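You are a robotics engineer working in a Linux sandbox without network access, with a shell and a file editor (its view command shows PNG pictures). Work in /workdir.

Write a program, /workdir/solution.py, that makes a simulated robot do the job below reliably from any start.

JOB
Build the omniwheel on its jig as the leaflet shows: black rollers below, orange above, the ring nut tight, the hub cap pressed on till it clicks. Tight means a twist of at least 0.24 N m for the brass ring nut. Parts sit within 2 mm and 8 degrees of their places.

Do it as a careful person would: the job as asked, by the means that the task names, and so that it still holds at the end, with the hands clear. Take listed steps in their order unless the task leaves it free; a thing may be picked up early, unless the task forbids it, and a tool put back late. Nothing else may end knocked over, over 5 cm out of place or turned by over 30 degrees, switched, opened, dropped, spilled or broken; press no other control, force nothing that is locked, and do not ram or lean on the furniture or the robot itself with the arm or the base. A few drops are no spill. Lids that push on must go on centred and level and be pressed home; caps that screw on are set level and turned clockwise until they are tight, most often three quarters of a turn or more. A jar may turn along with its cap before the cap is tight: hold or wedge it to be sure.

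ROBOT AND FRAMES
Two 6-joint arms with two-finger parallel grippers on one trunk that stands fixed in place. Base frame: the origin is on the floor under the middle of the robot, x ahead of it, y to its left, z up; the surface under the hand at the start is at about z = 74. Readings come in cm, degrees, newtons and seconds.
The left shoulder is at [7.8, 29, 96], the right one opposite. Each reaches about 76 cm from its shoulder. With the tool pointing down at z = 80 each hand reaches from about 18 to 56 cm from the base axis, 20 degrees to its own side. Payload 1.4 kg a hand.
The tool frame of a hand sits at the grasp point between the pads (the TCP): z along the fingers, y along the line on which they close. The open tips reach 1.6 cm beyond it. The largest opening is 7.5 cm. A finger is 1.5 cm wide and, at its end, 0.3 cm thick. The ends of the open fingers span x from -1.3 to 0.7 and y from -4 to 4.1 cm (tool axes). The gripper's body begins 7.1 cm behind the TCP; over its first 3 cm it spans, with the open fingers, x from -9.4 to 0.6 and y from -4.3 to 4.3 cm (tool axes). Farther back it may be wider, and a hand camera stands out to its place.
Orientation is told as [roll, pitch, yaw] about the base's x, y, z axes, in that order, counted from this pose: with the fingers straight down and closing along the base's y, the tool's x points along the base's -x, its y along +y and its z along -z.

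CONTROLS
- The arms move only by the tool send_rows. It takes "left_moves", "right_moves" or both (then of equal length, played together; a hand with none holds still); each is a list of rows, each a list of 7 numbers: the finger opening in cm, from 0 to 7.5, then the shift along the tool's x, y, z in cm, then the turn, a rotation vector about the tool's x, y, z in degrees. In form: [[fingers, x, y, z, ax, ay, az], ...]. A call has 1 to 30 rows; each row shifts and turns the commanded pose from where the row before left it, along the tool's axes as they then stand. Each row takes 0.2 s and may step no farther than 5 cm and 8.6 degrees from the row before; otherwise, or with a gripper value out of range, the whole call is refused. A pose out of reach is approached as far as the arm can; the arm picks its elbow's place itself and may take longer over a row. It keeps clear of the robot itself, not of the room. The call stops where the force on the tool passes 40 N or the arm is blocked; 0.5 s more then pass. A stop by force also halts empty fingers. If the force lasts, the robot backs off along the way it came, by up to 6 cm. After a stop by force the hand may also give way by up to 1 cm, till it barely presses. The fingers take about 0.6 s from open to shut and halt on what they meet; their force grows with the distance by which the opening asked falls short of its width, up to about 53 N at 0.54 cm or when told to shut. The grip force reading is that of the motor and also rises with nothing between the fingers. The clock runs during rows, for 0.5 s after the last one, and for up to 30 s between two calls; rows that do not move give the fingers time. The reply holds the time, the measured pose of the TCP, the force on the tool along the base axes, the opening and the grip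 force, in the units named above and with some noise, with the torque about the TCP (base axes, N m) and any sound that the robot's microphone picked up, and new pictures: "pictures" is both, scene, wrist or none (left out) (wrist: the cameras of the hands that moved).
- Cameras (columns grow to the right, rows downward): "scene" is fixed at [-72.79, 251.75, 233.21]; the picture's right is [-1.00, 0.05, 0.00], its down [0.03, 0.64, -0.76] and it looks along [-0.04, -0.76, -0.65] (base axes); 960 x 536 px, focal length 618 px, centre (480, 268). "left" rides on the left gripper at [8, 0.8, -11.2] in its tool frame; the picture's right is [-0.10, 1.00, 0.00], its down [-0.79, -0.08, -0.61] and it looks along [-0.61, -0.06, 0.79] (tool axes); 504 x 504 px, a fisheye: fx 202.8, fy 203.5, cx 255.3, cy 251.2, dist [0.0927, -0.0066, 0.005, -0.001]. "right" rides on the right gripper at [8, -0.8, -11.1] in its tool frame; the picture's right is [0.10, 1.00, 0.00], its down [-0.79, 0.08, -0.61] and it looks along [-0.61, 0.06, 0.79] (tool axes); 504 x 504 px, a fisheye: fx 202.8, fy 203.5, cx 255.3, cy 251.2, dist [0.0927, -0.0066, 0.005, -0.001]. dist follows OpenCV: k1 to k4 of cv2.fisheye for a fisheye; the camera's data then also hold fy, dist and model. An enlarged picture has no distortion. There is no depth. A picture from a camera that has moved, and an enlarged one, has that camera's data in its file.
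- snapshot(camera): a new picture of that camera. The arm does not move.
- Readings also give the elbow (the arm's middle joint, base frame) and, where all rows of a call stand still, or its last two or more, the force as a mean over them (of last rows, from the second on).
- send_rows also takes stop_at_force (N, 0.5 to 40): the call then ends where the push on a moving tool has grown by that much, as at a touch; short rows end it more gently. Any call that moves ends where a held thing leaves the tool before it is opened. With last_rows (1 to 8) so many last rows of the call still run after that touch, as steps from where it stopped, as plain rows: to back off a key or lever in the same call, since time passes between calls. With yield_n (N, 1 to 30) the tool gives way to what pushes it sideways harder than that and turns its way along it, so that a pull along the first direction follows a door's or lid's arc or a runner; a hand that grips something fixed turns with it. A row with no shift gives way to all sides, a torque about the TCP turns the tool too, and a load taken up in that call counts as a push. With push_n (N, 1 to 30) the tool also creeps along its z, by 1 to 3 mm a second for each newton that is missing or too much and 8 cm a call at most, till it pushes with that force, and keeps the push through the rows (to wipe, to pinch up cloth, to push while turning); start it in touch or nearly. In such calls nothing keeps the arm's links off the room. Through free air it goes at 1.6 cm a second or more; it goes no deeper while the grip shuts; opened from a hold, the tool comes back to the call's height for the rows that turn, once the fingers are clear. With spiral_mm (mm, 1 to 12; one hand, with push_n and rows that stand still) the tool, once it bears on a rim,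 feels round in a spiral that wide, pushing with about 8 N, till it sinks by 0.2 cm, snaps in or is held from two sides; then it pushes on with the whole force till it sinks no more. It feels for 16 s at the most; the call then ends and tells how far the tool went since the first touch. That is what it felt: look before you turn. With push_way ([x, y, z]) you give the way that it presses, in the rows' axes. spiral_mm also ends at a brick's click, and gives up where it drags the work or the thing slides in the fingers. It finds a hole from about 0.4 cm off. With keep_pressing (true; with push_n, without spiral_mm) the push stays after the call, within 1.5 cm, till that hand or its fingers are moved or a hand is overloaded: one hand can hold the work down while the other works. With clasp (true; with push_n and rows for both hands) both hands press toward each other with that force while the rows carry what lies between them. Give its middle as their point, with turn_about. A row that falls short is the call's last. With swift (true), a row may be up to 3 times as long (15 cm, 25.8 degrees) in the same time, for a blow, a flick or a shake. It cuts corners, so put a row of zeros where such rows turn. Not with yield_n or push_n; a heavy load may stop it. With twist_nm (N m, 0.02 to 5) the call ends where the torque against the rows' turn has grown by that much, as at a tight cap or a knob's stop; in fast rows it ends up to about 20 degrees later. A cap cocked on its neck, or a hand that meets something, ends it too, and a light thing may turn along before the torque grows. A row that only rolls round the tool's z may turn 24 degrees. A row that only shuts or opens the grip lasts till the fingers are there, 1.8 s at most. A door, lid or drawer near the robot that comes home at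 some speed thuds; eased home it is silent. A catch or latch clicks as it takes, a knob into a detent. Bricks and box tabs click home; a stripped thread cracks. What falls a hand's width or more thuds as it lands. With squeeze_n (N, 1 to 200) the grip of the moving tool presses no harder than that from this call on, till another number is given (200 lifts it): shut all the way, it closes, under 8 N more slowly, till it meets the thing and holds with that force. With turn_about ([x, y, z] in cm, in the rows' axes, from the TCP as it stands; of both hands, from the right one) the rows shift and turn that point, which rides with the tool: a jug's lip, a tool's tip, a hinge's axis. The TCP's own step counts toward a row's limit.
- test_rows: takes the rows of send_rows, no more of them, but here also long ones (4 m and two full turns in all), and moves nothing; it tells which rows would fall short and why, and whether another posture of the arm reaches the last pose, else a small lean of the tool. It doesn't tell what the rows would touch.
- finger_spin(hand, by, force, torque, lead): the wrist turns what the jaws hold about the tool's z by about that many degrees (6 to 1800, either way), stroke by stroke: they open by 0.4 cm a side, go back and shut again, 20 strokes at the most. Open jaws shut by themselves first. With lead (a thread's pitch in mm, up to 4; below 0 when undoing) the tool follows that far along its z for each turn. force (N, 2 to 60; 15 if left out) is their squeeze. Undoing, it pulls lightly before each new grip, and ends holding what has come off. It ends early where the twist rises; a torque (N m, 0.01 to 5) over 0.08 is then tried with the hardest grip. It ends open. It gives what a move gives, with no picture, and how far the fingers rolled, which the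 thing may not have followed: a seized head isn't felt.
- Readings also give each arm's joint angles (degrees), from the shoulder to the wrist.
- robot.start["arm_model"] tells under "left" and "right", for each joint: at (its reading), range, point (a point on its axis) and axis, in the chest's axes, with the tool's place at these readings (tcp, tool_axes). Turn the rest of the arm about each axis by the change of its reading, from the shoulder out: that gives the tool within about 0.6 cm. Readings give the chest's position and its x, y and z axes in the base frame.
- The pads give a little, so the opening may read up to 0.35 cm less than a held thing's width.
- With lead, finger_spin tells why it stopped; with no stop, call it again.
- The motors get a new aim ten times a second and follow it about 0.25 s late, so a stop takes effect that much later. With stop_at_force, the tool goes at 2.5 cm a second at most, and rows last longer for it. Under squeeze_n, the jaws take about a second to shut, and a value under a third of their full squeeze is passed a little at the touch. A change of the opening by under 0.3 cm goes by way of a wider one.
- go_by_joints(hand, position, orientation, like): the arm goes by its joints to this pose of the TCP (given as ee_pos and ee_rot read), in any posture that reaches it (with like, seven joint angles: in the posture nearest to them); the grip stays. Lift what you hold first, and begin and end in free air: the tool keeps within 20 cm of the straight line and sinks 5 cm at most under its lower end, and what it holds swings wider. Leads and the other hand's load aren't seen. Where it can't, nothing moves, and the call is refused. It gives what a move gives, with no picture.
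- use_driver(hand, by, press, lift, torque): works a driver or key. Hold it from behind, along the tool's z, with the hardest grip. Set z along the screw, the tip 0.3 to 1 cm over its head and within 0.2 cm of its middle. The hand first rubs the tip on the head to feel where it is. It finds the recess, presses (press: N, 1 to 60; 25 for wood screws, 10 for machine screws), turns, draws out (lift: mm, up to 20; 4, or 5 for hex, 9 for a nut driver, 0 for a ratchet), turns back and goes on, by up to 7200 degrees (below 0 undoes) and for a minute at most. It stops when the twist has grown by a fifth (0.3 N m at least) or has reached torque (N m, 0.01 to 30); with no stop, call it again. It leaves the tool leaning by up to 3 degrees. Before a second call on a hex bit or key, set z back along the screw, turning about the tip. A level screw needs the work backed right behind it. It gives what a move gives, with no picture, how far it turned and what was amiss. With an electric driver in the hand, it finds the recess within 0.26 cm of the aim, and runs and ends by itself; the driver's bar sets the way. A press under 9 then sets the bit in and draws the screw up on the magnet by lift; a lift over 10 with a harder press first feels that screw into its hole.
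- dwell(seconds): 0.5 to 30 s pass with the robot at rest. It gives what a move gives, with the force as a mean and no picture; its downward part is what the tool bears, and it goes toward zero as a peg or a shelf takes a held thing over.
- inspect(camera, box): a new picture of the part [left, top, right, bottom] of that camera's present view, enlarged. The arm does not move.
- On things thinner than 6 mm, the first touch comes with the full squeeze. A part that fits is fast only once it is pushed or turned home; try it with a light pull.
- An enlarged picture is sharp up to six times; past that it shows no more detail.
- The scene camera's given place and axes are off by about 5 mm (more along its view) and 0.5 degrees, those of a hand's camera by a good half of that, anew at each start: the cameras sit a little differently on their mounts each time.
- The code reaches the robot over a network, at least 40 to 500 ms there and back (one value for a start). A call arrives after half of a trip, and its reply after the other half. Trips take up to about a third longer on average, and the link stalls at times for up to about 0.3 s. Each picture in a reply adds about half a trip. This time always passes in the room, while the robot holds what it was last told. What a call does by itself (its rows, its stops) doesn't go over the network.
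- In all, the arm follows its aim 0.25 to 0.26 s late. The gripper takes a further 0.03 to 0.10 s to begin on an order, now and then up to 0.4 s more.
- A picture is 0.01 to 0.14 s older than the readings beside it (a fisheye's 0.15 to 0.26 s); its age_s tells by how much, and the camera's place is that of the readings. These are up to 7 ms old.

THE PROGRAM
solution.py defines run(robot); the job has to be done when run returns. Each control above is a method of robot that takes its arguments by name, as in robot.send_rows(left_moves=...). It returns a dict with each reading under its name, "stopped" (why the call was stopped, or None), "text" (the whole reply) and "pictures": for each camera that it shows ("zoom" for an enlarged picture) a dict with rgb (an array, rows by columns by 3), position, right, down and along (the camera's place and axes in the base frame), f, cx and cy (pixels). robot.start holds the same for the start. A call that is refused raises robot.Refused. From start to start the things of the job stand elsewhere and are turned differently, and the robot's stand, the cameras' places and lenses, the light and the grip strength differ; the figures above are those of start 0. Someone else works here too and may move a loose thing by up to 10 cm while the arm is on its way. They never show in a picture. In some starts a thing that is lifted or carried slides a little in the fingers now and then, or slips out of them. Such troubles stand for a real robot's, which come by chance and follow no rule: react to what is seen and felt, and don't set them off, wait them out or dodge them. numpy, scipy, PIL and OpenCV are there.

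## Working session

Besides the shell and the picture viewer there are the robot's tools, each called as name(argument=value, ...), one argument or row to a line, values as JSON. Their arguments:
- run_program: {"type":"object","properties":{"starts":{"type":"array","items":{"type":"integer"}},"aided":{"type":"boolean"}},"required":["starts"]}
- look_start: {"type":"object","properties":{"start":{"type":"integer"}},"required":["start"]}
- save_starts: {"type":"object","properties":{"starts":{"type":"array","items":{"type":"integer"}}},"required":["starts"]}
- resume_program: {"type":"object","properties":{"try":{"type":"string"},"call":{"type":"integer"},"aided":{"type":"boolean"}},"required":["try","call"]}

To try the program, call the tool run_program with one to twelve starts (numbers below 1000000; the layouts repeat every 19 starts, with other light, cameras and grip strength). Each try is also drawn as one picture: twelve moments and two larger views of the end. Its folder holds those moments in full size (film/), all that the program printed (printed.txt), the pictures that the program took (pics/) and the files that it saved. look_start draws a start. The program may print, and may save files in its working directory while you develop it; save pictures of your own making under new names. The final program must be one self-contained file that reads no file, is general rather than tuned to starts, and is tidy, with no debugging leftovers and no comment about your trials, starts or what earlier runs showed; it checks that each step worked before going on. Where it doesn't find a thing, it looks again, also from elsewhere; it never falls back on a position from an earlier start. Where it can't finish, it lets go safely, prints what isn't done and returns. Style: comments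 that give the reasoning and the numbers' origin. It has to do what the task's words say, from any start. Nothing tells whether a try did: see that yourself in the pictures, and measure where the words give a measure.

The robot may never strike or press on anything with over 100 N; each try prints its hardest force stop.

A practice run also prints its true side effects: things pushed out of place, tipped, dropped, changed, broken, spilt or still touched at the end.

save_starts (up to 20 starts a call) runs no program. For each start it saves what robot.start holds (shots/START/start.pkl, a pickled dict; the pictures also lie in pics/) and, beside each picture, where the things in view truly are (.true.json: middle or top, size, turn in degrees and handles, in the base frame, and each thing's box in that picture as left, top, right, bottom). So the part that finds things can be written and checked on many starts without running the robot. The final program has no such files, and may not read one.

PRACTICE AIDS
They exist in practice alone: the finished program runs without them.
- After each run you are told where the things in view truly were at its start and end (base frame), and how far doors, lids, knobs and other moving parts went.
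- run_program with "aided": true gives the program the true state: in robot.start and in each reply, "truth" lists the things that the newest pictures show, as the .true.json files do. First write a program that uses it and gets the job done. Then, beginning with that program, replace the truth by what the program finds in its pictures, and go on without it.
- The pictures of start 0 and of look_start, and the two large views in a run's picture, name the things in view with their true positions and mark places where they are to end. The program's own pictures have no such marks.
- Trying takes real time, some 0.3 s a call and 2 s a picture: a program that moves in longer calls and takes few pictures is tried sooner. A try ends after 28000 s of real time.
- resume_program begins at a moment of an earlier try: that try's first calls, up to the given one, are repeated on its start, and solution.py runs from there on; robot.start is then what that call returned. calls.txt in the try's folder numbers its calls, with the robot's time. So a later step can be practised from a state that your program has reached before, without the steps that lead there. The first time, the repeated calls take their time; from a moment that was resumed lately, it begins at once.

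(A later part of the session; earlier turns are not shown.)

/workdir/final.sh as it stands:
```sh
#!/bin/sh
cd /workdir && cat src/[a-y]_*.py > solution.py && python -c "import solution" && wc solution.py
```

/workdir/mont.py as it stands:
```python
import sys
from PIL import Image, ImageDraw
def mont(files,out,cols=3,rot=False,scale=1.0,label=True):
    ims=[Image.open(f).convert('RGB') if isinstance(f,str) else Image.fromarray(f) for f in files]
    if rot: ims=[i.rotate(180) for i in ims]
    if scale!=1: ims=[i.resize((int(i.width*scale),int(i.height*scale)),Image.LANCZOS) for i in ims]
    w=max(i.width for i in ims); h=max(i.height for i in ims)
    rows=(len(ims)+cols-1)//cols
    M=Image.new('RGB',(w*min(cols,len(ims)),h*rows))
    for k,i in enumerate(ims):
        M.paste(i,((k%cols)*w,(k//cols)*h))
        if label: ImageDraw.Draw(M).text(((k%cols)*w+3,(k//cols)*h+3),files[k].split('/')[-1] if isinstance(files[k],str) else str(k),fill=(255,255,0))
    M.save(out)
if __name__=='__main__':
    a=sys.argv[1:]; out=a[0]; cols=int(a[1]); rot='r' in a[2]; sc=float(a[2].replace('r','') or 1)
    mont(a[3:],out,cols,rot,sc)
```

resume_program(
  try="056_start241",
  call=581,
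  aided=false,
)

```text
start 241: the program ran to its end; ended at 1304 s after 75 calls; force stops 0; side effects: none; picture: runs/058_start241/film.png
truly, at the start (base frame, cm): wheel hub middle [36.8, 13.4, 78.2], turned -46.0 degrees; grey lower disc middle [61.7, 38.0, 74.6], turned -160.0 degrees; white middle disc middle [59.5, 16.0, 75.1], turned 5.0 degrees; blue top disc middle [60.4, -3.3, 75.3], turned -81.0 degrees; black barrel roller middle [30.1, 15.2, 75.0], turned 131.0 degrees; black barrel roller middle [40.0, 22.3, 75.0], turned 101.0 degrees; black barrel roller middle [44.4, 19.6, 75.0], turned -86.0 degrees; black barrel roller middle [38.6, 27.7, 75.0], turned 27.0 degrees; black barrel roller middle [39.1, -2.0, 75.0], turned 83.0 degrees; black barrel roller middle [80.6, 30.2, 75.0], turned 126.0 degrees; orange barrel roller middle [69.3, 7.4, 75.0], turned -131.0 degrees; orange barrel roller middle [41.4, 5.9, 75.0], turned -80.0 degrees; orange barrel roller middle [47.9, -14.1, 76.0], turned -44.0 degrees; orange barrel roller middle [39.3, -19.8, 75.0], turned -78.0 degrees; orange barrel roller middle [38.2, -7.6, 75.0], turned -67.0 degrees; brass ring nut middle [38.6, 6.7, 74.4], turned -22.0 degrees
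truly, at the end (base frame, cm): wheel hub middle [48.0, 10.0, 80.6], turned -31.0 degrees; grey lower disc middle [48.0, 10.0, 77.7], turned -152.0 degrees; white middle disc middle [48.0, 10.0, 79.5], turned -32.0 degrees; blue top disc middle [48.0, 10.0, 81.9], turned -32.0 degrees; black barrel roller middle [44.6, 12.1, 78.2], turned -122.0 degrees; black barrel roller middle [48.2, 14.0, 78.2], turned 178.0 degrees; black barrel roller middle [47.8, 6.0, 78.2], turned -2.0 degrees; black barrel roller middle [44.5, 8.1, 78.2], turned -62.0 degrees; black barrel roller middle [51.4, 7.9, 78.2], turned 58.0 degrees; black barrel roller middle [51.5, 11.8, 78.2], turned 118.0 degrees; orange barrel roller middle [52.0, 9.8, 80.4], turned -92.0 degrees; orange barrel roller middle [44.0, 10.1, 80.4], turned -92.0 degrees; orange barrel roller middle [50.2, 13.3, 80.4], turned 148.0 degrees; orange barrel roller middle [49.8, 6.4, 80.4], turned 28.0 degrees; orange barrel roller middle [45.9, 6.6, 80.4], turned 148.0 degrees; orange barrel roller middle [46.2, 13.5, 80.4], turned 27.0 degrees
^^^^^^^^^^^^^^^^^^^^^^^^^^^^^^^^^^^^^^^^^^^^^^
  File "solution.py", line 2266, in call
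    if s.n >= BUDGET: raise RuntimeError('call budget used up')
                      ^^^^^^^^^^^^^^^^^^^^^^^^^^^^^^^^^^^^^^^^^
RuntimeError: call budget used up
```

```bash
cd /workdir && grep "REACH\|PLAN\|refine\|INSTALLED" runs/058_start241/notes.txt | cut -c1-170 | head -14; cp -r src old/src_059 && ./final.sh && cp solution.py old/final_059.py
```

```text
[566 1131]  refine orange roller left True sup 0.78 moved [ 0.08  0.28  0.08  0.    0.03 -1.02] at [73.13 11.38 75.2 ]
[566 1131] PLAN orange roller [73.13 11.38 75.2 ] NONE 0.1s
[566 1131] REACH orange roller [73.13 11.38 75.2 ] axis -1.52 ('left', np.float64(48.0), 0.8)
[568 1138]  refine orange roller left True sup 0.73 moved [-0.08 -0.04 -0.04  0.04  0.08 -0.37] at [73.05 11.34 75.16]
[574 1152]  refine orange roller left True sup 0.62 moved [  0.92  -0.1    0.33 -15.18 -50.22   1.07] at [72.05 11.82 75.49]
[574 1152] PLAN orange roller [72.05 11.82 75.49] NONE 0.4s
[574 1152] PLAN orange roller [72.05 11.82 75.49] left w 2.0 open 3.5 drop 0.0 p52/r-0 p-0/r0 seat 1 [-12.29 -10.21   1.  ] 1.1s
[586 1177]  refine orange roller left True sup 0.77 moved [-0.09  0.07  0.07 -3.   -4.74 -2.39] at [71.97 11.89 75.56]
[598 1209]  refine orange roller left True sup 0.8 moved [-0.04  0.05  0.05 -0.13 -0.05  0.38] at [35.96  0.05 75.05]
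[598 1209] PLAN orange roller [35.96  0.05 75.05] left w 3.2 open 4.7 drop 0.81 p-6/r0 p12/r0 seat 5 [ 4.   -0.12  6.32] 0.8s
[600 1214]  refine orange roller left True sup 0.66 moved [-0.15  0.04  0.   -0.38 -0.25  0.09] at [35.81  0.09 75.05]
[617 1251] INSTALLED orange roller
[619 1257]  refine blue disc left True sup 0.7 moved [-0.24  0.03  0.09 -0.25 -0.12 -0.03] at [60.17 -3.41 74.2 ]
[619 1257] PLAN blue disc [60.17 -3.41 74.2 ] right w 3.5 open 5.0 drop 0.0 p35/r-0 p35/r0 seat 0 [0.   0.   6.63] 0.1s
  2251  15088 119173 solution.py
```

run_program(
  starts=[244,245,246,248,249,250,251,252,253,260,266,279],
  aided=false,
)

```text
start 244: the program ran to its end; ended at 1366 s after 794 calls; force stops 0; side effects: none; picture: runs/059_start244/film.png
truly, at the start (base frame, cm): wheel hub middle [47.1, -7.4, 78.2], turned 74.0 degrees; grey lower disc middle [62.4, 27.6, 74.6], turned 155.0 degrees; white middle disc middle [65.2, 12.9, 75.1], turned -23.0 degrees; blue top disc middle [65.3, -10.2, 75.3], turned 84.0 degrees; black barrel roller middle [55.2, 9.5, 75.0], turned -40.0 degrees; black barrel roller middle [32.6, 2.8, 75.0], turned 25.0 degrees; black barrel roller middle [42.8, 9.8, 75.0], turned -62.0 degrees; black barrel roller middle [36.9, 15.5, 75.0], turned -48.0 degrees; black barrel roller middle [30.9, 23.4, 75.0], turned -125.0 degrees; black barrel roller middle [38.9, 27.3, 75.0], turned -18.0 degrees; orange barrel roller middle [30.1, -9.8, 75.0], turned 108.0 degrees; orange barrel roller middle [65.6, 1.7, 75.0], turned 96.0 degrees; orange barrel roller middle [51.1, -30.9, 75.0], turned -156.0 degrees; orange barrel roller middle [57.3, -12.2, 75.0], turned 94.0 degrees; orange barrel roller middle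 [43.6, -0.4, 75.8], turned -28.0 degrees; orange barrel roller middle [56.1, -6.6, 75.0], turned 48.0 degrees
truly, at the end (base frame, cm): grey lower disc middle [48.0, 0.0, 77.7], turned 88.0 degrees; white middle disc middle [48.0, 0.0, 79.5], turned -32.0 degrees; blue top disc middle [48.0, 0.0, 81.8], turned 148.0 degrees; black barrel roller middle [51.4, -2.0, 78.2], turned -121.0 degrees; black barrel roller middle [48.0, -4.0, 78.2], turned -1.0 degrees; black barrel roller middle [44.6, 2.1, 78.2], turned 58.0 degrees; black barrel roller middle [44.5, -1.9, 78.2], turned -61.0 degrees; orange barrel roller middle [46.0, -3.4, 80.4], turned 148.0 degrees; orange barrel roller middle [50.0, 3.4, 80.4], turned 149.0 degrees; orange barrel roller middle [50.0, -3.5, 80.4], turned -151.0 degrees; orange barrel roller middle [46.2, 3.5, 80.4], turned 28.0 degrees; orange barrel roller middle [44.0, 0.2, 80.4], turned -92.0 degrees; orange barrel roller middle [52.0, -0.1, 80.4], turned 89.0 degrees; brass ring nut middle [48.0, 0.0, 83.5], turned -139.0 degrees; red hub cap middle [48.0, 0.0, 84.9], turned 159.0 degrees; orange ball middle [49.0, 34.0, 76.5], turned -90.0 degrees
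The omniwheel is built: all parts sit, the ring nut is tight and the hub cap is on.

start 245: the program ran to its end; ended at 1298 s after 758 calls; force stops 0; side effects: none; picture: runs/059_start245/film.png
truly, at the start (base frame, cm): wheel hub middle [47.6, 7.6, 78.2], turned 174.0 degrees; grey lower disc middle [71.9, 34.3, 74.6], turned 10.0 degrees; white middle disc middle [63.0, 11.0, 75.1], turned -86.0 degrees; blue top disc middle [62.6, -1.9, 75.3], turned -172.0 degrees; black barrel roller middle [30.0, 11.0, 75.0], turned -109.0 degrees; black barrel roller middle [62.6, 21.5, 75.0], turned 130.0 degrees; black barrel roller middle [61.9, 29.0, 75.0], turned 165.0 degrees; black barrel roller middle [37.6, -5.6, 75.0], turned 138.0 degrees; black barrel roller middle [36.3, 5.6, 75.0], turned 162.0 degrees; black barrel roller middle [45.8, -9.6, 75.0], turned 69.0 degrees; orange barrel roller middle [34.4, 0.0, 75.0], turned -43.0 degrees; orange barrel roller middle [53.2, -8.5, 75.0], turned 80.0 degrees; orange barrel roller middle [29.2, -1.7, 75.0], turned -5.0 degrees; orange barrel roller middle [51.2, -30.6, 75.0], turned -130.0 degrees; orange barrel roller middle [43.4, -2.1, 75.8], turned -97.0 degrees; orange barrel roller middle [39.3, -32.5, 75.0], turned -87.0 degrees
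truly, at the end (base frame, cm): wheel hub middle [48.0, 0.0, 80.6], turned 148.0 degrees; grey lower disc middle [48.0, 0.0, 77.7], turned -29.0 degrees; white middle disc middle [48.0, 0.0, 79.5], turned -89.0 degrees; blue top disc middle [48.0, 0.0, 81.8], turned -149.0 degrees; black barrel roller middle [48.0, -4.0, 78.2], turned -179.0 degrees; black barrel roller middle [51.4, 2.1, 78.2], turned 121.0 degrees; black barrel roller middle [51.5, -1.9, 78.2], turned 61.0 degrees; black barrel roller middle [44.5, 1.9, 78.2], turned 61.0 degrees; black barrel roller middle [44.6, -2.0, 78.2], turned 121.0 degrees; orange barrel roller middle [49.9, 3.5, 80.4], turned -30.0 degrees; orange barrel roller middle [50.0, -3.4, 80.4], turned 31.0 degrees; orange barrel roller middle [45.9, 3.4, 80.4], turned 31.0 degrees; orange barrel roller middle [52.0, 0.1, 80.4], turned -89.0 degrees; orange barrel roller middle [44.0, 0.0, 80.4], turned -89.0 degrees; orange barrel roller middle [46.0, -3.5, 80.4], turned -29.0 degrees; brass ring nut middle [48.0, 0.0, 83.5], turned -10.0 degrees
The omniwheel is built: all parts sit, the ring nut is tight and the hub cap is on.

start 246: the program ran to its end; ended at 1587 s after 900 calls; force stops 0; side effects: none; picture: runs/059_start246/film.png
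truly, at the start (base frame, cm): wheel hub middle [59.3, -19.1, 78.2], turned 114.0 degrees; grey lower disc middle [72.6, 29.8, 74.6], turned -130.0 degrees; white middle disc middle [67.2, 13.3, 75.1], turned -70.0 degrees; blue top disc middle [64.6, -8.0, 75.3], turned 85.0 degrees; black barrel roller middle [48.3, 24.0, 75.4], turned 82.0 degrees; black barrel roller middle [37.9, -1.4, 75.0], turned -159.0 degrees; black barrel roller middle [53.0, 7.7, 75.0], turned 47.0 degrees; black barrel roller middle [29.9, 3.9, 75.0], turned -45.0 degrees; black barrel roller middle [56.6, 2.4, 75.0], turned -142.0 degrees; black barrel roller middle [38.8, 13.0, 75.0], turned -78.0 degrees; orange barrel roller middle [46.8, -9.7, 75.0], turned 155.0 degrees; orange barrel roller middle [35.3, -9.4, 75.0], turned 82.0 degrees; orange barrel roller middle [70.3, -16.8, 75.0], turned -49.0 degrees; orange barrel roller middle [39.8, 4.9, 75.0], turned -69.0 degrees; orange barrel roller middle [39.6, -31.8, 75.0], turned -48.0 degrees; brass ring nut middle [57.2, -30.6, 74.4], turned -114.0 degrees
truly, at the end (base frame, cm): wheel hub middle [48.0, 0.0, 80.6], turned 148.0 degrees; grey lower disc middle [48.0, 0.0, 77.7], turned 146.0 degrees; white middle disc middle [48.0, 0.0, 79.5], turned -94.0 degrees; blue top disc middle [48.0, 0.0, 81.8], turned 86.0 degrees; black barrel roller middle [48.3, 3.9, 78.2], turned -4.0 degrees; black barrel roller middle [44.4, -1.8, 78.2], turned -64.0 degrees; black barrel roller middle [51.3, -2.2, 78.2], turned 56.0 degrees; black barrel roller middle [47.8, -4.0, 78.2], turned 176.0 degrees; black barrel roller middle [51.6, 1.7, 78.2], turned -64.0 degrees; black barrel roller middle [44.7, 2.2, 78.2], turned -124.0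 degrees; orange barrel roller middle [52.0, -0.3, 80.4], turned -94.0 degrees; orange barrel roller middle [46.3, 3.6, 80.4], turned -155.0 degrees; orange barrel roller middle [45.8, -3.3, 80.4], turned -35.0 degrees; orange barrel roller middle [50.3, 3.3, 80.4], turned -34.0 degrees; orange barrel roller middle [44.0, 0.3, 80.4], turned -94.0 degrees; orange barrel roller middle [49.8, -3.6, 80.4], turned 26.0 degrees
The omniwheel is built: all parts sit, the ring nut is tight and the hub cap is on.

start 248: the program ran to its end; ended at 1857 s after 901 calls; force stops 0; side effects: none; picture: runs/059_start248/film.png
truly, at the start (base frame, cm): wheel hub middle [68.7, -32.5, 78.2], turned 33.0 degrees; grey lower disc middle [60.9, 26.9, 74.6], turned -89.0 degrees; white middle disc middle [62.2, 0.1, 75.1], turned -145.0 degrees; blue top disc middle [61.8, -18.6, 75.3], turned -88.0 degrees; black barrel roller middle [47.5, -1.0, 75.8], turned -17.0 degrees; black barrel roller middle [65.2, 11.4, 75.0], turned 173.0 degrees; black barrel roller middle [37.8, 10.0, 75.0], turned -14.0 degrees; black barrel roller middle [25.8, 18.0, 75.0], turned -79.0 degrees; black barrel roller middle [31.4, 7.0, 75.0], turned 13.0 degrees; black barrel roller middle [36.3, 15.1, 75.0], turned 135.0 degrees; orange barrel roller middle [34.4, -40.8, 75.0], turned -42.0 degrees; orange barrel roller middle [58.1, -29.2, 75.0], turned -43.0 degrees; orange barrel roller middle [65.7, -44.2, 75.0], turned 81.0 degrees; orange barrel roller middle [33.0, -10.7, 75.0], turned -72.0 degrees; orange barrel roller middle [46.6, -13.9, 75.0], turned -176.0 degrees; orange barrel roller middle [70.4, -20.6, 75.0], turned -102.0 degrees
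truly, at the end (base frame, cm): wheel hub middle [48.0, -5.0, 80.6], turned 88.0 degrees; grey lower disc middle [48.0, -5.0, 77.7], turned 147.0 degrees; white middle disc middle [48.0, -5.0, 79.5], turned -153.0 degrees; blue top disc middle [48.0, -5.0, 81.8], turned -33.0 degrees; black barrel roller middle [44.6, -2.9, 78.2], turned -123.0 degrees; black barrel roller middle [51.3, -7.2, 78.2], turned 58.0 degrees; black barrel roller middle [44.4, -6.9, 78.2], turned -62.0 degrees; black barrel roller middle [47.8, -9.0, 78.2], turned -3.0 degrees; orange barrel roller middle [44.0, -4.9, 80.4], turned 87.0 degrees; orange barrel roller middle [49.8, -8.6, 80.4], turned 27.0 degrees; orange barrel roller middle [50.2, -1.7, 80.4], turned 147.0 degrees; orange barrel roller middle [52.0, -5.3, 80.4], turned 87.0 degrees; orange barrel roller middle [45.8, -8.4, 80.4], turned 147.0 degrees; orange barrel roller middle [46.1, -1.5, 80.4], turned 27.0 degrees; brass ring nut middle [48.0, -5.0, 83.5], turned -177.0 degrees; red hub cap middle [48.0, -5.0, 84.9], turned -106.0 degrees
The omniwheel is built: all parts sit, the ring nut is tight and the hub cap is on.

start 249: the program ran to its end; ended at 1326 s after 715 calls; force stops 0; side effects: none; picture: runs/059_start249/film.png
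truly, at the start (base frame, cm): wheel hub middle [57.5, 32.5, 78.2], turned 17.0 degrees; grey lower disc middle [72.9, 36.1, 74.6], turned -141.0 degrees; white middle disc middle [61.1, 18.4, 75.1], turned 6.0 degrees; blue top disc middle [35.6, 0.4, 75.3], turned 39.0 degrees; black barrel roller middle [32.0, 11.0, 75.0], turned -56.0 degrees; black barrel roller middle [52.1, 7.3, 75.8], turned -111.0 degrees; black barrel roller middle [36.2, 27.6, 75.0], turned -134.0 degrees; black barrel roller middle [59.2, 4.8, 75.0], turned 26.0 degrees; black barrel roller middle [67.2, -1.3, 75.0], turned 144.0 degrees; black barrel roller middle [30.6, 21.4, 75.0], turned 136.0 degrees; orange barrel roller middle [56.6, -20.1, 75.0], turned 110.0 degrees; orange barrel roller middle [57.0, -3.3, 75.0], turned -61.0 degrees; orange barrel roller middle [39.4, -22.5, 75.0], turned 125.0 degrees; orange barrel roller middle [50.9, -12.7, 75.8], turned -8.0 degrees; orange barrel roller middle [47.2, 9.1, 75.8], turned 134.0 degrees; orange barrel roller middle [25.3, -7.8, 75.0], turned -128.0 degrees
truly, at the end (base frame, cm): wheel hub middle [48.0, 5.0, 80.6], turned 28.0 degrees; grey lower disc middle [48.0, 5.0, 77.7], turned -152.0 degrees; white middle disc middle [48.0, 5.0, 79.5], turned -33.0 degrees; blue top disc middle [48.0, 5.0, 81.8], turned 27.0 degrees; black barrel roller middle [47.9, 1.0, 78.2], turned 178.0 degrees; black barrel roller middle [44.5, 3.1, 78.2], turned -63.0 degrees; black barrel roller middle [51.6, 6.8, 78.2], turned -62.0 degrees; black barrel roller middle [51.3, 2.8, 78.2], turned -122.0 degrees; black barrel roller middle [44.6, 7.1, 78.2], turned 58.0 degrees; orange barrel roller middle [52.0, 4.9, 80.4], turned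 87.0 degrees; orange barrel roller middle [50.1, 8.4, 80.4], turned -33.0 degrees; orange barrel roller middle [46.1, 8.5, 80.4], turned -153.0 degrees; orange barrel roller middle [49.8, 1.4, 80.4], turned 27.0 degrees; orange barrel roller middle [44.0, 5.1, 80.4], turned 88.0 degrees; orange barrel roller middle [45.8, 1.6, 80.4], turned 147.0 degrees; brass ring nut middle [48.0, 5.0, 83.5], turned 155.0 degrees
The omniwheel is built: all parts sit, the ring nut is tight and the hub cap is on.

start 250: the program ran to its end; ended at 1348 s after 763 calls; force stops 0; side effects: none; picture: runs/059_start250/film.png
truly, at the start (base frame, cm): wheel hub middle [61.0, 13.0, 78.2], turned -123.0 degrees; grey lower disc middle [69.4, 39.4, 74.6], turned 130.0 degrees; white middle disc middle [61.0, 22.8, 75.1], turned -98.0 degrees; blue top disc middle [37.5, -25.2, 75.3], turned 18.0 degrees; black barrel roller middle [48.7, 5.2, 75.8], turned 129.0 degrees; black barrel roller middle [40.9, 27.5, 75.4], turned -37.0 degrees; black barrel roller middle [52.4, 9.9, 75.8], turned -154.0 degrees; black barrel roller middle [29.7, 30.8, 75.0], turned -28.0 degrees; black barrel roller middle [41.2, 33.1, 75.1], turned -177.0 degrees; black barrel roller middle [63.1, 2.4, 75.0], turned 100.0 degrees; orange barrel roller middle [67.3, 9.5, 75.0], turned 68.0 degrees; orange barrel roller middle [57.7, 3.6, 75.0], turned 15.0 degrees; orange barrel roller middle [35.9, 7.9, 75.0], turned 116.0 degrees; orange barrel roller middle [66.3, -3.8, 75.0], turned -28.0 degrees; orange barrel roller middle [36.6, -15.4, 75.0], turned -121.0 degrees; orange barrel roller middle [39.8, -2.7, 75.0], turned 149.0 degrees
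truly, at the end (base frame, cm): wheel hub middle [48.0, 10.0, 80.6], turned -92.0 degrees; grey lower disc middle [48.0, 10.0, 77.7], turned 148.0 degrees; white middle disc middle [48.0, 9.9, 79.5], turned -152.0 degrees; blue top disc middle [48.0, 10.0, 81.8], turned 88.0 degrees; black barrel roller middle [44.5, 8.1, 78.2], turned 118.0 degrees; black barrel roller middle [48.1, 13.9, 78.2], turned -2.0 degrees; black barrel roller middle [47.9, 6.0, 78.2], turned 178.0 degrees; black barrel roller middle [44.6, 12.1, 78.2], turned 58.0 degrees; black barrel roller middle [51.4, 7.8, 78.2], turned 58.0 degrees; orange barrel roller middle [50.1, 13.3, 80.4], turned -32.0 degrees; orange barrel roller middle [46.1, 13.5, 80.4], turned 28.0 degrees; orange barrel roller middle [44.0, 10.2, 80.4], turned 88.0 degrees; orange barrel roller middle [52.0, 9.8, 80.4], turned 88.0 degrees; orange barrel roller middle [49.8, 6.4, 80.4], turned -152.0 degrees; orange barrel roller middle [45.8, 6.6, 80.4], turned 147.0 degrees; brass ring nut middle [48.0, 10.0, 83.5], turned 49.0 degrees
The omniwheel is built: all parts sit, the ring nut is tight and the hub cap is on.

start 251: the program ran to its end; ended at 1332 s after 784 calls; force stops 0; side effects: none; picture: runs/059_start251/film.png
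truly, at the start (base frame, cm): wheel hub middle [63.7, -18.9, 78.2], turned -167.0 degrees; grey lower disc middle [69.9, 31.8, 74.6], turned -137.0 degrees; white middle disc middle [62.9, 14.6, 75.1], turned -83.0 degrees; blue top disc middle [64.3, -4.7, 75.3], turned -98.0 degrees; black barrel roller middle [37.0, 24.1, 75.0], turned 28.0 degrees; black barrel roller middle [56.1, 4.2, 75.0], turned -118.0 degrees; black barrel roller middle [36.8, 7.9, 75.0], turned -77.0 degrees; black barrel roller middle [45.1, 20.0, 75.4], turned -83.0 degrees; black barrel roller middle [39.1, 14.3, 75.0], turned -56.0 degrees; black barrel roller middle [39.3, -1.9, 75.0], turned 83.0 degrees; orange barrel roller middle [33.0, -4.4, 75.0], turned -1.0 degrees; orange barrel roller middle [57.6, -26.7, 75.0], turned 15.0 degrees; orange barrel roller middle [32.0, -22.8, 75.0], turned 126.0 degrees; orange barrel roller middle [44.7, -3.3, 75.8], turned 61.0 degrees; orange barrel roller middle [53.2, -32.0, 75.0], turned -17.0 degrees; orange barrel roller middle [39.9, -8.8, 75.0], turned -31.0 degrees
truly, at the end (base frame, cm): wheel hub middle [48.0, 0.0, 80.6], turned -92.0 degrees; grey lower disc middle [48.0, 0.0, 77.7], turned 146.0 degrees; white middle disc middle [48.0, 0.0, 79.5], turned -95.0 degrees; blue top disc middle [48.0, 0.0, 81.8], turned -95.0 degrees; black barrel roller middle [44.8, 2.3, 78.2], turned -125.0 degrees; black barrel roller middle [51.6, 1.7, 78.2], turned -65.0 degrees; black barrel roller middle [44.4, -1.7, 78.2], turned -64.0 degrees; black barrel roller middle [47.6, -4.0, 78.2], turned 176.0 degrees; black barrel roller middle [51.3, -2.4, 78.2], turned 55.0 degrees; orange barrel roller middle [45.7, -3.2, 80.4],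 turned -35.0 degrees; orange barrel roller middle [50.3, 3.2, 80.4], turned 145.0 degrees; orange barrel roller middle [49.6, -3.7, 80.4], turned -155.0 degrees; orange barrel roller middle [44.0, 0.4, 80.4], turned -95.0 degrees; orange barrel roller middle [52.0, -0.4, 80.4], turned -94.0 degrees; orange barrel roller middle [46.4, 3.6, 80.4], turned 25.0 degrees; brass ring nut middle [48.0, 0.0, 83.5], turned 161.0 degrees
The omniwheel is built: all parts sit, the ring nut is tight and the hub cap is on.

start 252: the program ran to its end; ended at 1561 s after 762 calls; force stops 0; side effects: none; picture: runs/059_start252/film.png
truly, at the start (base frame, cm): wheel hub middle [60.3, -17.8, 78.2], turned -55.0 degrees; grey lower disc middle [60.6, 43.5, 74.6], turned -123.0 degrees; white middle disc middle [60.1, 23.9, 75.1], turned -88.0 degrees; blue top disc middle [62.1, -2.2, 75.3], turned -91.0 degrees; black barrel roller middle [39.9, 6.6, 75.0], turned 76.0 degrees; black barrel roller middle [38.5, 17.4, 75.0], turned -94.0 degrees; black barrel roller middle [57.6, 12.0, 75.0], turned -99.0 degrees; black barrel roller middle [73.6, 32.4, 75.0], turned -16.0 degrees; black barrel roller middle [48.8, 14.5, 75.8], turned -45.0 degrees; black barrel roller middle [49.0, -0.6, 75.1], turned 76.0 degrees; orange barrel roller middle [51.8, 7.5, 75.8], turned 129.0 degrees; orange barrel roller middle [67.4, -21.6, 75.0], turned -117.0 degrees; orange barrel roller middle [37.5, 1.2, 75.0], turned -85.0 degrees; orange barrel roller middle [44.1, -25.5, 75.0], turned -70.0 degrees; orange barrel roller middle [38.0, -7.4, 75.0], turned -107.0 degrees; orange barrel roller middle [63.8, 5.8, 75.0], turned -8.0 degrees
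truly, at the end (base frame, cm): wheel hub middle [48.0, 10.0, 80.6], turned -32.0 degrees; grey lower disc middle [48.0, 10.0, 77.7], turned -152.0 degrees; white middle disc middle [48.0, 10.0, 79.5], turned -90.0 degrees; blue top disc middle [48.0, 10.0, 81.8], turned -150.0 degrees; black barrel roller middle [44.6, 12.0, 78.2], turned -121.0 degrees; black barrel roller middle [48.1, 14.0, 78.2], turned -2.0 degrees; black barrel roller middle [51.5, 11.9, 78.2], turned -62.0 degrees; black barrel roller middle [51.4, 7.9, 78.2], turned -122.0 degrees; black barrel roller middle [47.9, 6.0, 78.2], turned 178.0 degrees; black barrel roller middle [44.5, 8.1, 78.2], turned 119.0 degrees; orange barrel roller middle [44.0, 10.0, 80.4], turned 90.0 degrees; orange barrel roller middle [50.0, 13.4, 80.4], turned 150.0 degrees; orange barrel roller middle [46.0, 13.4, 80.4], turned 30.0 degrees; orange barrel roller middle [50.0, 6.5, 80.4], turned 30.0 degrees; orange barrel roller middle [45.9, 6.6, 80.4], turned 149.0 degrees; orange barrel roller middle [52.0, 10.0, 80.4], turned 90.0 degrees
The omniwheel is built: all parts sit, the ring nut is tight and the hub cap is on.

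start 253: the program ran to its end; ended at 1436 s after 749 calls; force stops 0; side effects: none; picture: runs/059_start253/film.png
truly, at the start (base frame, cm): wheel hub middle [54.6, -33.9, 78.2], turned 177.0 degrees; grey lower disc middle [67.7, 21.4, 74.6], turned 89.0 degrees; white middle disc middle [64.0, 6.1, 75.1], turned -83.0 degrees; blue top disc middle [59.3, -14.4, 75.3], turned -59.0 degrees; black barrel roller middle [39.6, -9.8, 75.0], turned -122.0 degrees; black barrel roller middle [52.4, -3.5, 75.8], turned 151.0 degrees; black barrel roller middle [69.5, -6.3, 75.0], turned 71.0 degrees; black barrel roller middle [36.4, -0.9, 75.0], turned 144.0 degrees; black barrel roller middle [48.6, -9.8, 75.8], turned -50.0 degrees; black barrel roller middle [27.4, 13.0, 75.0], turned -152.0 degrees; orange barrel roller middle [42.8, 4.9, 75.0], turned -74.0 degrees; orange barrel roller middle [40.1, -15.0, 75.0], turned -17.0 degrees; orange barrel roller middle [61.6, -29.3, 75.0], turned -168.0 degrees; orange barrel roller middle [27.5, 0.4, 75.0], turned 90.0 degrees; orange barrel roller middle [34.7, -23.8, 75.0], turned -149.0 degrees; orange barrel roller middle [58.5, -24.8, 75.0], turned -15.0 degrees
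truly, at the end (base frame, cm): wheel hub middle [48.0, -5.0, 80.6], turned -92.0 degrees; grey lower disc middle [48.0, -5.0, 77.7], turned 25.0 degrees; white middle disc middle [48.0, -5.0, 79.5], turned -95.0 degrees; blue top disc middle [48.0, -5.0, 81.8], turned -35.0 degrees; black barrel roller middle [44.7, -2.7, 78.2], turned -125.0 degrees; black barrel roller middle [48.4, -1.1, 78.2], turned 175.0 degrees; black barrel roller middle [51.2, -7.3, 78.2], turned 55.0 degrees; black barrel roller middle [44.3, -6.6, 78.2], turned 115.0 degrees; black barrel roller middle [47.6, -9.0, 78.2], turned -5.0 degrees; orange barrel roller middle [44.0, -4.6, 80.4], turned -96.0 degrees; orange barrel roller middle [45.6, -8.2, 80.4], turned -36.0 degrees; orange barrel roller middle [52.0, -5.4, 80.4], turned -96.0 degrees; orange barrel roller middle [46.4, -1.4, 80.4], turned -156.0 degrees; orange barrel roller middle [49.6, -8.7, 80.4], turned -156.0 degrees; orange barrel roller middle [50.4, -1.8, 80.4], turned -36.0 degrees; brass ring nut middle [48.0, -5.0, 83.5], turned 20.0 degrees
The omniwheel is built: all parts sit, the ring nut is tight and the hub cap is on.

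start 260: the program ran to its end; ended at 1414 s after 774 calls; force stops 0; side effects: none; picture: runs/059_start260/film.png
truly, at the start (base frame, cm): wheel hub middle [36.9, 13.4, 78.2], turned -46.0 degrees; grey lower disc middle [61.7, 38.0, 74.6], turned -160.0 degrees; white middle disc middle [59.5, 16.0, 75.1], turned 5.0 degrees; blue top disc middle [60.4, -3.3, 75.3], turned -81.0 degrees; black barrel roller middle [30.1, 15.2, 75.0], turned 131.0 degrees; black barrel roller middle [40.0, 22.3, 75.0], turned 101.0 degrees; black barrel roller middle [44.4, 19.6, 75.0], turned -86.0 degrees; black barrel roller middle [38.6, 27.7, 75.0], turned 27.0 degrees; black barrel roller middle [39.1, -2.0, 75.0], turned 83.0 degrees; black barrel roller middle [80.7, 30.2, 75.0], turned 126.0 degrees; orange barrel roller middle [69.3, 7.3, 75.0], turned -131.0 degrees; orange barrel roller middle [41.4, 5.9, 75.0], turned -80.0 degrees; orange barrel roller middle [47.9, -14.2, 76.0], turned -45.0 degrees; orange barrel roller middle [39.3, -19.8, 75.0], turned -78.0 degrees; orange barrel roller middle [38.2, -7.6, 75.0], turned -67.0 degrees; brass ring nut middle [38.6, 6.6, 74.4], turned -22.0 degrees
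truly, at the end (base frame, cm): grey lower disc middle [48.0, 10.0, 77.7], turned -152.0 degrees; white middle disc middle [48.0, 10.0, 79.5], turned -32.0 degrees; blue top disc middle [48.0, 10.0, 81.8], turned -32.0 degrees; black barrel roller middle [44.6, 12.1, 78.2], turned -121.0 degrees; black barrel roller middle [48.1, 14.0, 78.2], turned 178.0 degrees; black barrel roller middle [47.9, 6.0, 78.2], turned -2.0 degrees; black barrel roller middle [44.5, 8.1, 78.2], turned -62.0 degrees; black barrel roller middle [51.5, 11.9, 78.2], turned 118.0 degrees; orange barrel roller middle [49.8, 6.5, 80.4], turned -152.0 degrees; orange barrel roller middle [44.0, 10.2, 80.4], turned -92.0 degrees; orange barrel roller middle [51.9, 9.8, 80.4], turned -92.0 degrees; orange barrel roller middle [50.1, 13.4, 80.4], turned -33.0 degrees; orange barrel roller middle [45.8, 6.7, 80.4], turned 148.0 degrees; orange barrel roller middle [46.2, 13.5, 80.4], turned 28.0 degrees; brass ring nut middle [48.0, 10.0, 83.5], turned -34.0 degrees; red hub cap middle [48.0, 10.0, 84.9], turned -79.0 degrees
The omniwheel is built: all parts sit, the ring nut is tight and the hub cap is on.

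start 266: the program ran to its end; ended at 1356 s after 692 calls; force stops 0; side effects: none; picture: runs/059_start266/film.png
truly, at the start (base frame, cm): wheel hub middle [60.4, 8.2, 78.2], turned -154.0 degrees; grey lower disc middle [74.6, 32.0, 74.6], turned -1.0 degrees; white middle disc middle [60.3, 24.7, 75.1], turned 103.0 degrees; blue top disc middle [60.0, -1.3, 75.3], turned -87.0 degrees; black barrel roller middle [35.8, 6.2, 75.0], turned 169.0 degrees; black barrel roller middle [59.1, 36.0, 75.0], turned -117.0 degrees; black barrel roller middle [52.9, 11.5, 75.8], turned -1.0 degrees; black barrel roller middle [58.8, 15.4, 75.0], turned 119.0 degrees; black barrel roller middle [46.3, -0.6, 75.0], turned -13.0 degrees; black barrel roller middle [57.5, 41.9, 75.0], turned -35.0 degrees; orange barrel roller middle [70.1, -1.9, 75.0], turned -172.0 degrees; orange barrel roller middle [51.3, -28.9, 75.0], turned 74.0 degrees; orange barrel roller middle [57.0, -17.2, 75.0], turned -19.0 degrees; orange barrel roller middle [33.8, -14.8, 75.0], turned -138.0 degrees; orange barrel roller middle [59.0, -27.6, 75.0], turned 57.0 degrees; orange barrel roller middle [38.8, 10.9, 75.0], turned -120.0 degrees
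truly, at the end (base frame, cm): wheel hub middle [48.0, 10.0, 80.6], turned -152.0 degrees; grey lower disc middle [48.0, 10.0, 77.7], turned -32.0 degrees; white middle disc middle [48.0, 10.0, 79.5], turned 88.0 degrees; blue top disc middle [48.0, 10.0, 81.8], turned -92.0 degrees; black barrel roller middle [44.6, 12.1, 78.2], turned -122.0 degrees; black barrel roller middle [51.5, 11.8, 78.2], turned 118.0 degrees; black barrel roller middle [44.5, 8.1, 78.2], turned -62.0 degrees; black barrel roller middle [51.4, 7.9, 78.2], turned -122.0 degrees; black barrel roller middle [48.1, 14.0, 78.2], turned -2.0 degrees; black barrel roller middle [47.9, 6.0, 78.2], turned -1.0 degrees; orange barrel roller middle [52.0, 9.9, 80.4], turned -92.0 degrees; orange barrel roller middle [49.9, 6.5, 80.4], turned 29.0 degrees; orange barrel roller middle [46.1, 13.5, 80.4], turned 28.0 degrees; orange barrel roller middle [45.9, 6.6, 80.4], turned 148.0 degrees; orange barrel roller middle [50.2, 13.3, 80.4], turned 148.0 degrees; orange barrel roller middle [44.0, 10.1, 80.4], turned -92.0 degrees
The omniwheel is built: all parts sit, the ring nut is tight and the hub cap is on.

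start 279: the program ran to its end; ended at 1435 s after 780 calls; force stops 0; side effects: none; picture: runs/059_start279/film.png
truly, at the start (base frame, cm): wheel hub middle [36.9, 13.4, 78.2], turned -46.0 degrees; grey lower disc middle [61.7, 38.0, 74.6], turned -160.0 degrees; white middle disc middle [59.5, 16.0, 75.1], turned 5.0 degrees; blue top disc middle [60.4, -3.3, 75.3], turned -81.0 degrees; black barrel roller middle [30.1, 15.2, 75.0], turned 131.0 degrees; black barrel roller middle [40.0, 22.3, 75.0], turned 101.0 degrees; black barrel roller middle [44.4, 19.6, 75.0], turned -86.0 degrees; black barrel roller middle [38.6, 27.7, 75.0], turned 27.0 degrees; black barrel roller middle [39.1, -2.0, 75.0], turned 83.0 degrees; orange barrel roller middle [69.3, 7.3, 75.0], turned -131.0 degrees; orange barrel roller middle [41.4, 5.9, 75.0], turned -80.0 degrees; orange barrel roller middle [70.7, -0.7, 75.0], turned 117.0 degrees; orange barrel roller middle [47.9, -14.2, 76.0], turned -45.0 degrees; orange barrel roller middle [39.3, -19.8, 75.0], turned -78.0 degrees; orange barrel roller middle [38.2, -7.6, 75.0], turned -67.0 degrees; brass ring nut middle [38.6, 6.6, 74.4], turned -22.0 degrees
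truly, at the end (base frame, cm): grey lower disc middle [48.0, 10.0, 77.7], turned -152.0 degrees; white middle disc middle [48.0, 10.0, 79.5], turned -32.0 degrees; blue top disc middle [48.0, 10.0, 81.8], turned -32.0 degrees; black barrel roller middle [44.5, 8.1, 78.2], turned 118.0 degrees; black barrel roller middle [48.1, 14.0, 78.2], turned 178.0 degrees; black barrel roller middle [47.9, 6.0, 78.2], turned -2.0 degrees; black barrel roller middle [44.6, 12.0, 78.2], turned 58.0 degrees; black barrel roller middle [51.4, 8.0, 78.2], turned -122.0 degrees; orange barrel roller middle [49.9, 6.4, 80.4], turned -152.0 degrees; orange barrel roller middle [44.0, 10.0, 80.4], turned -92.0 degrees; orange barrel roller middle [52.0, 9.9, 80.4], turned -92.0 degrees; orange barrel roller middle [50.1, 13.4, 80.4], turned -32.0 degrees; orange barrel roller middle [45.9, 6.6, 80.4], turned 148.0 degrees; orange barrel roller middle [46.1, 13.5, 80.4], turned 28.0 degrees; brass ring nut middle [48.0, 10.0, 83.5], turned -36.0 degrees; red hub cap middle [48.0, 10.0, 84.9], turned -109.0 degrees
The omniwheel is built: all parts sit, the ring nut is tight and the hub cap is on.
```

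```bash
cd /workdir && cat last.sh && ./last.sh 059; ls runs/059_start246 runs/059_start246/film; grep -il "thud\|stopp" runs/059*/calls.txt; head -3 runs/059_start246/calls.txt
```

```text
#!/bin/sh
python mont.py m.jpg 5 0.6 $(for d in runs/$1_start*; do ls $d/pics/*.png | sort -t/ -k4 -n | tail -${2:-1} | head -1; done)
runs/059_start246:
calls.txt
film
film.png
pics
printed.txt
solution.py

runs/059_start246/film:
00_0s.png
01_47s.png
02_100s.png
03_150s.png
04_235s.png
05_367s.png
06_561s.png
07_729s.png
08_900s.png
09_1059s.png
10_1312s.png
11_1587s.png
1 2.1 s send_rows
2 3.0 s go_by_joints
3 5.1 s send_rows
```

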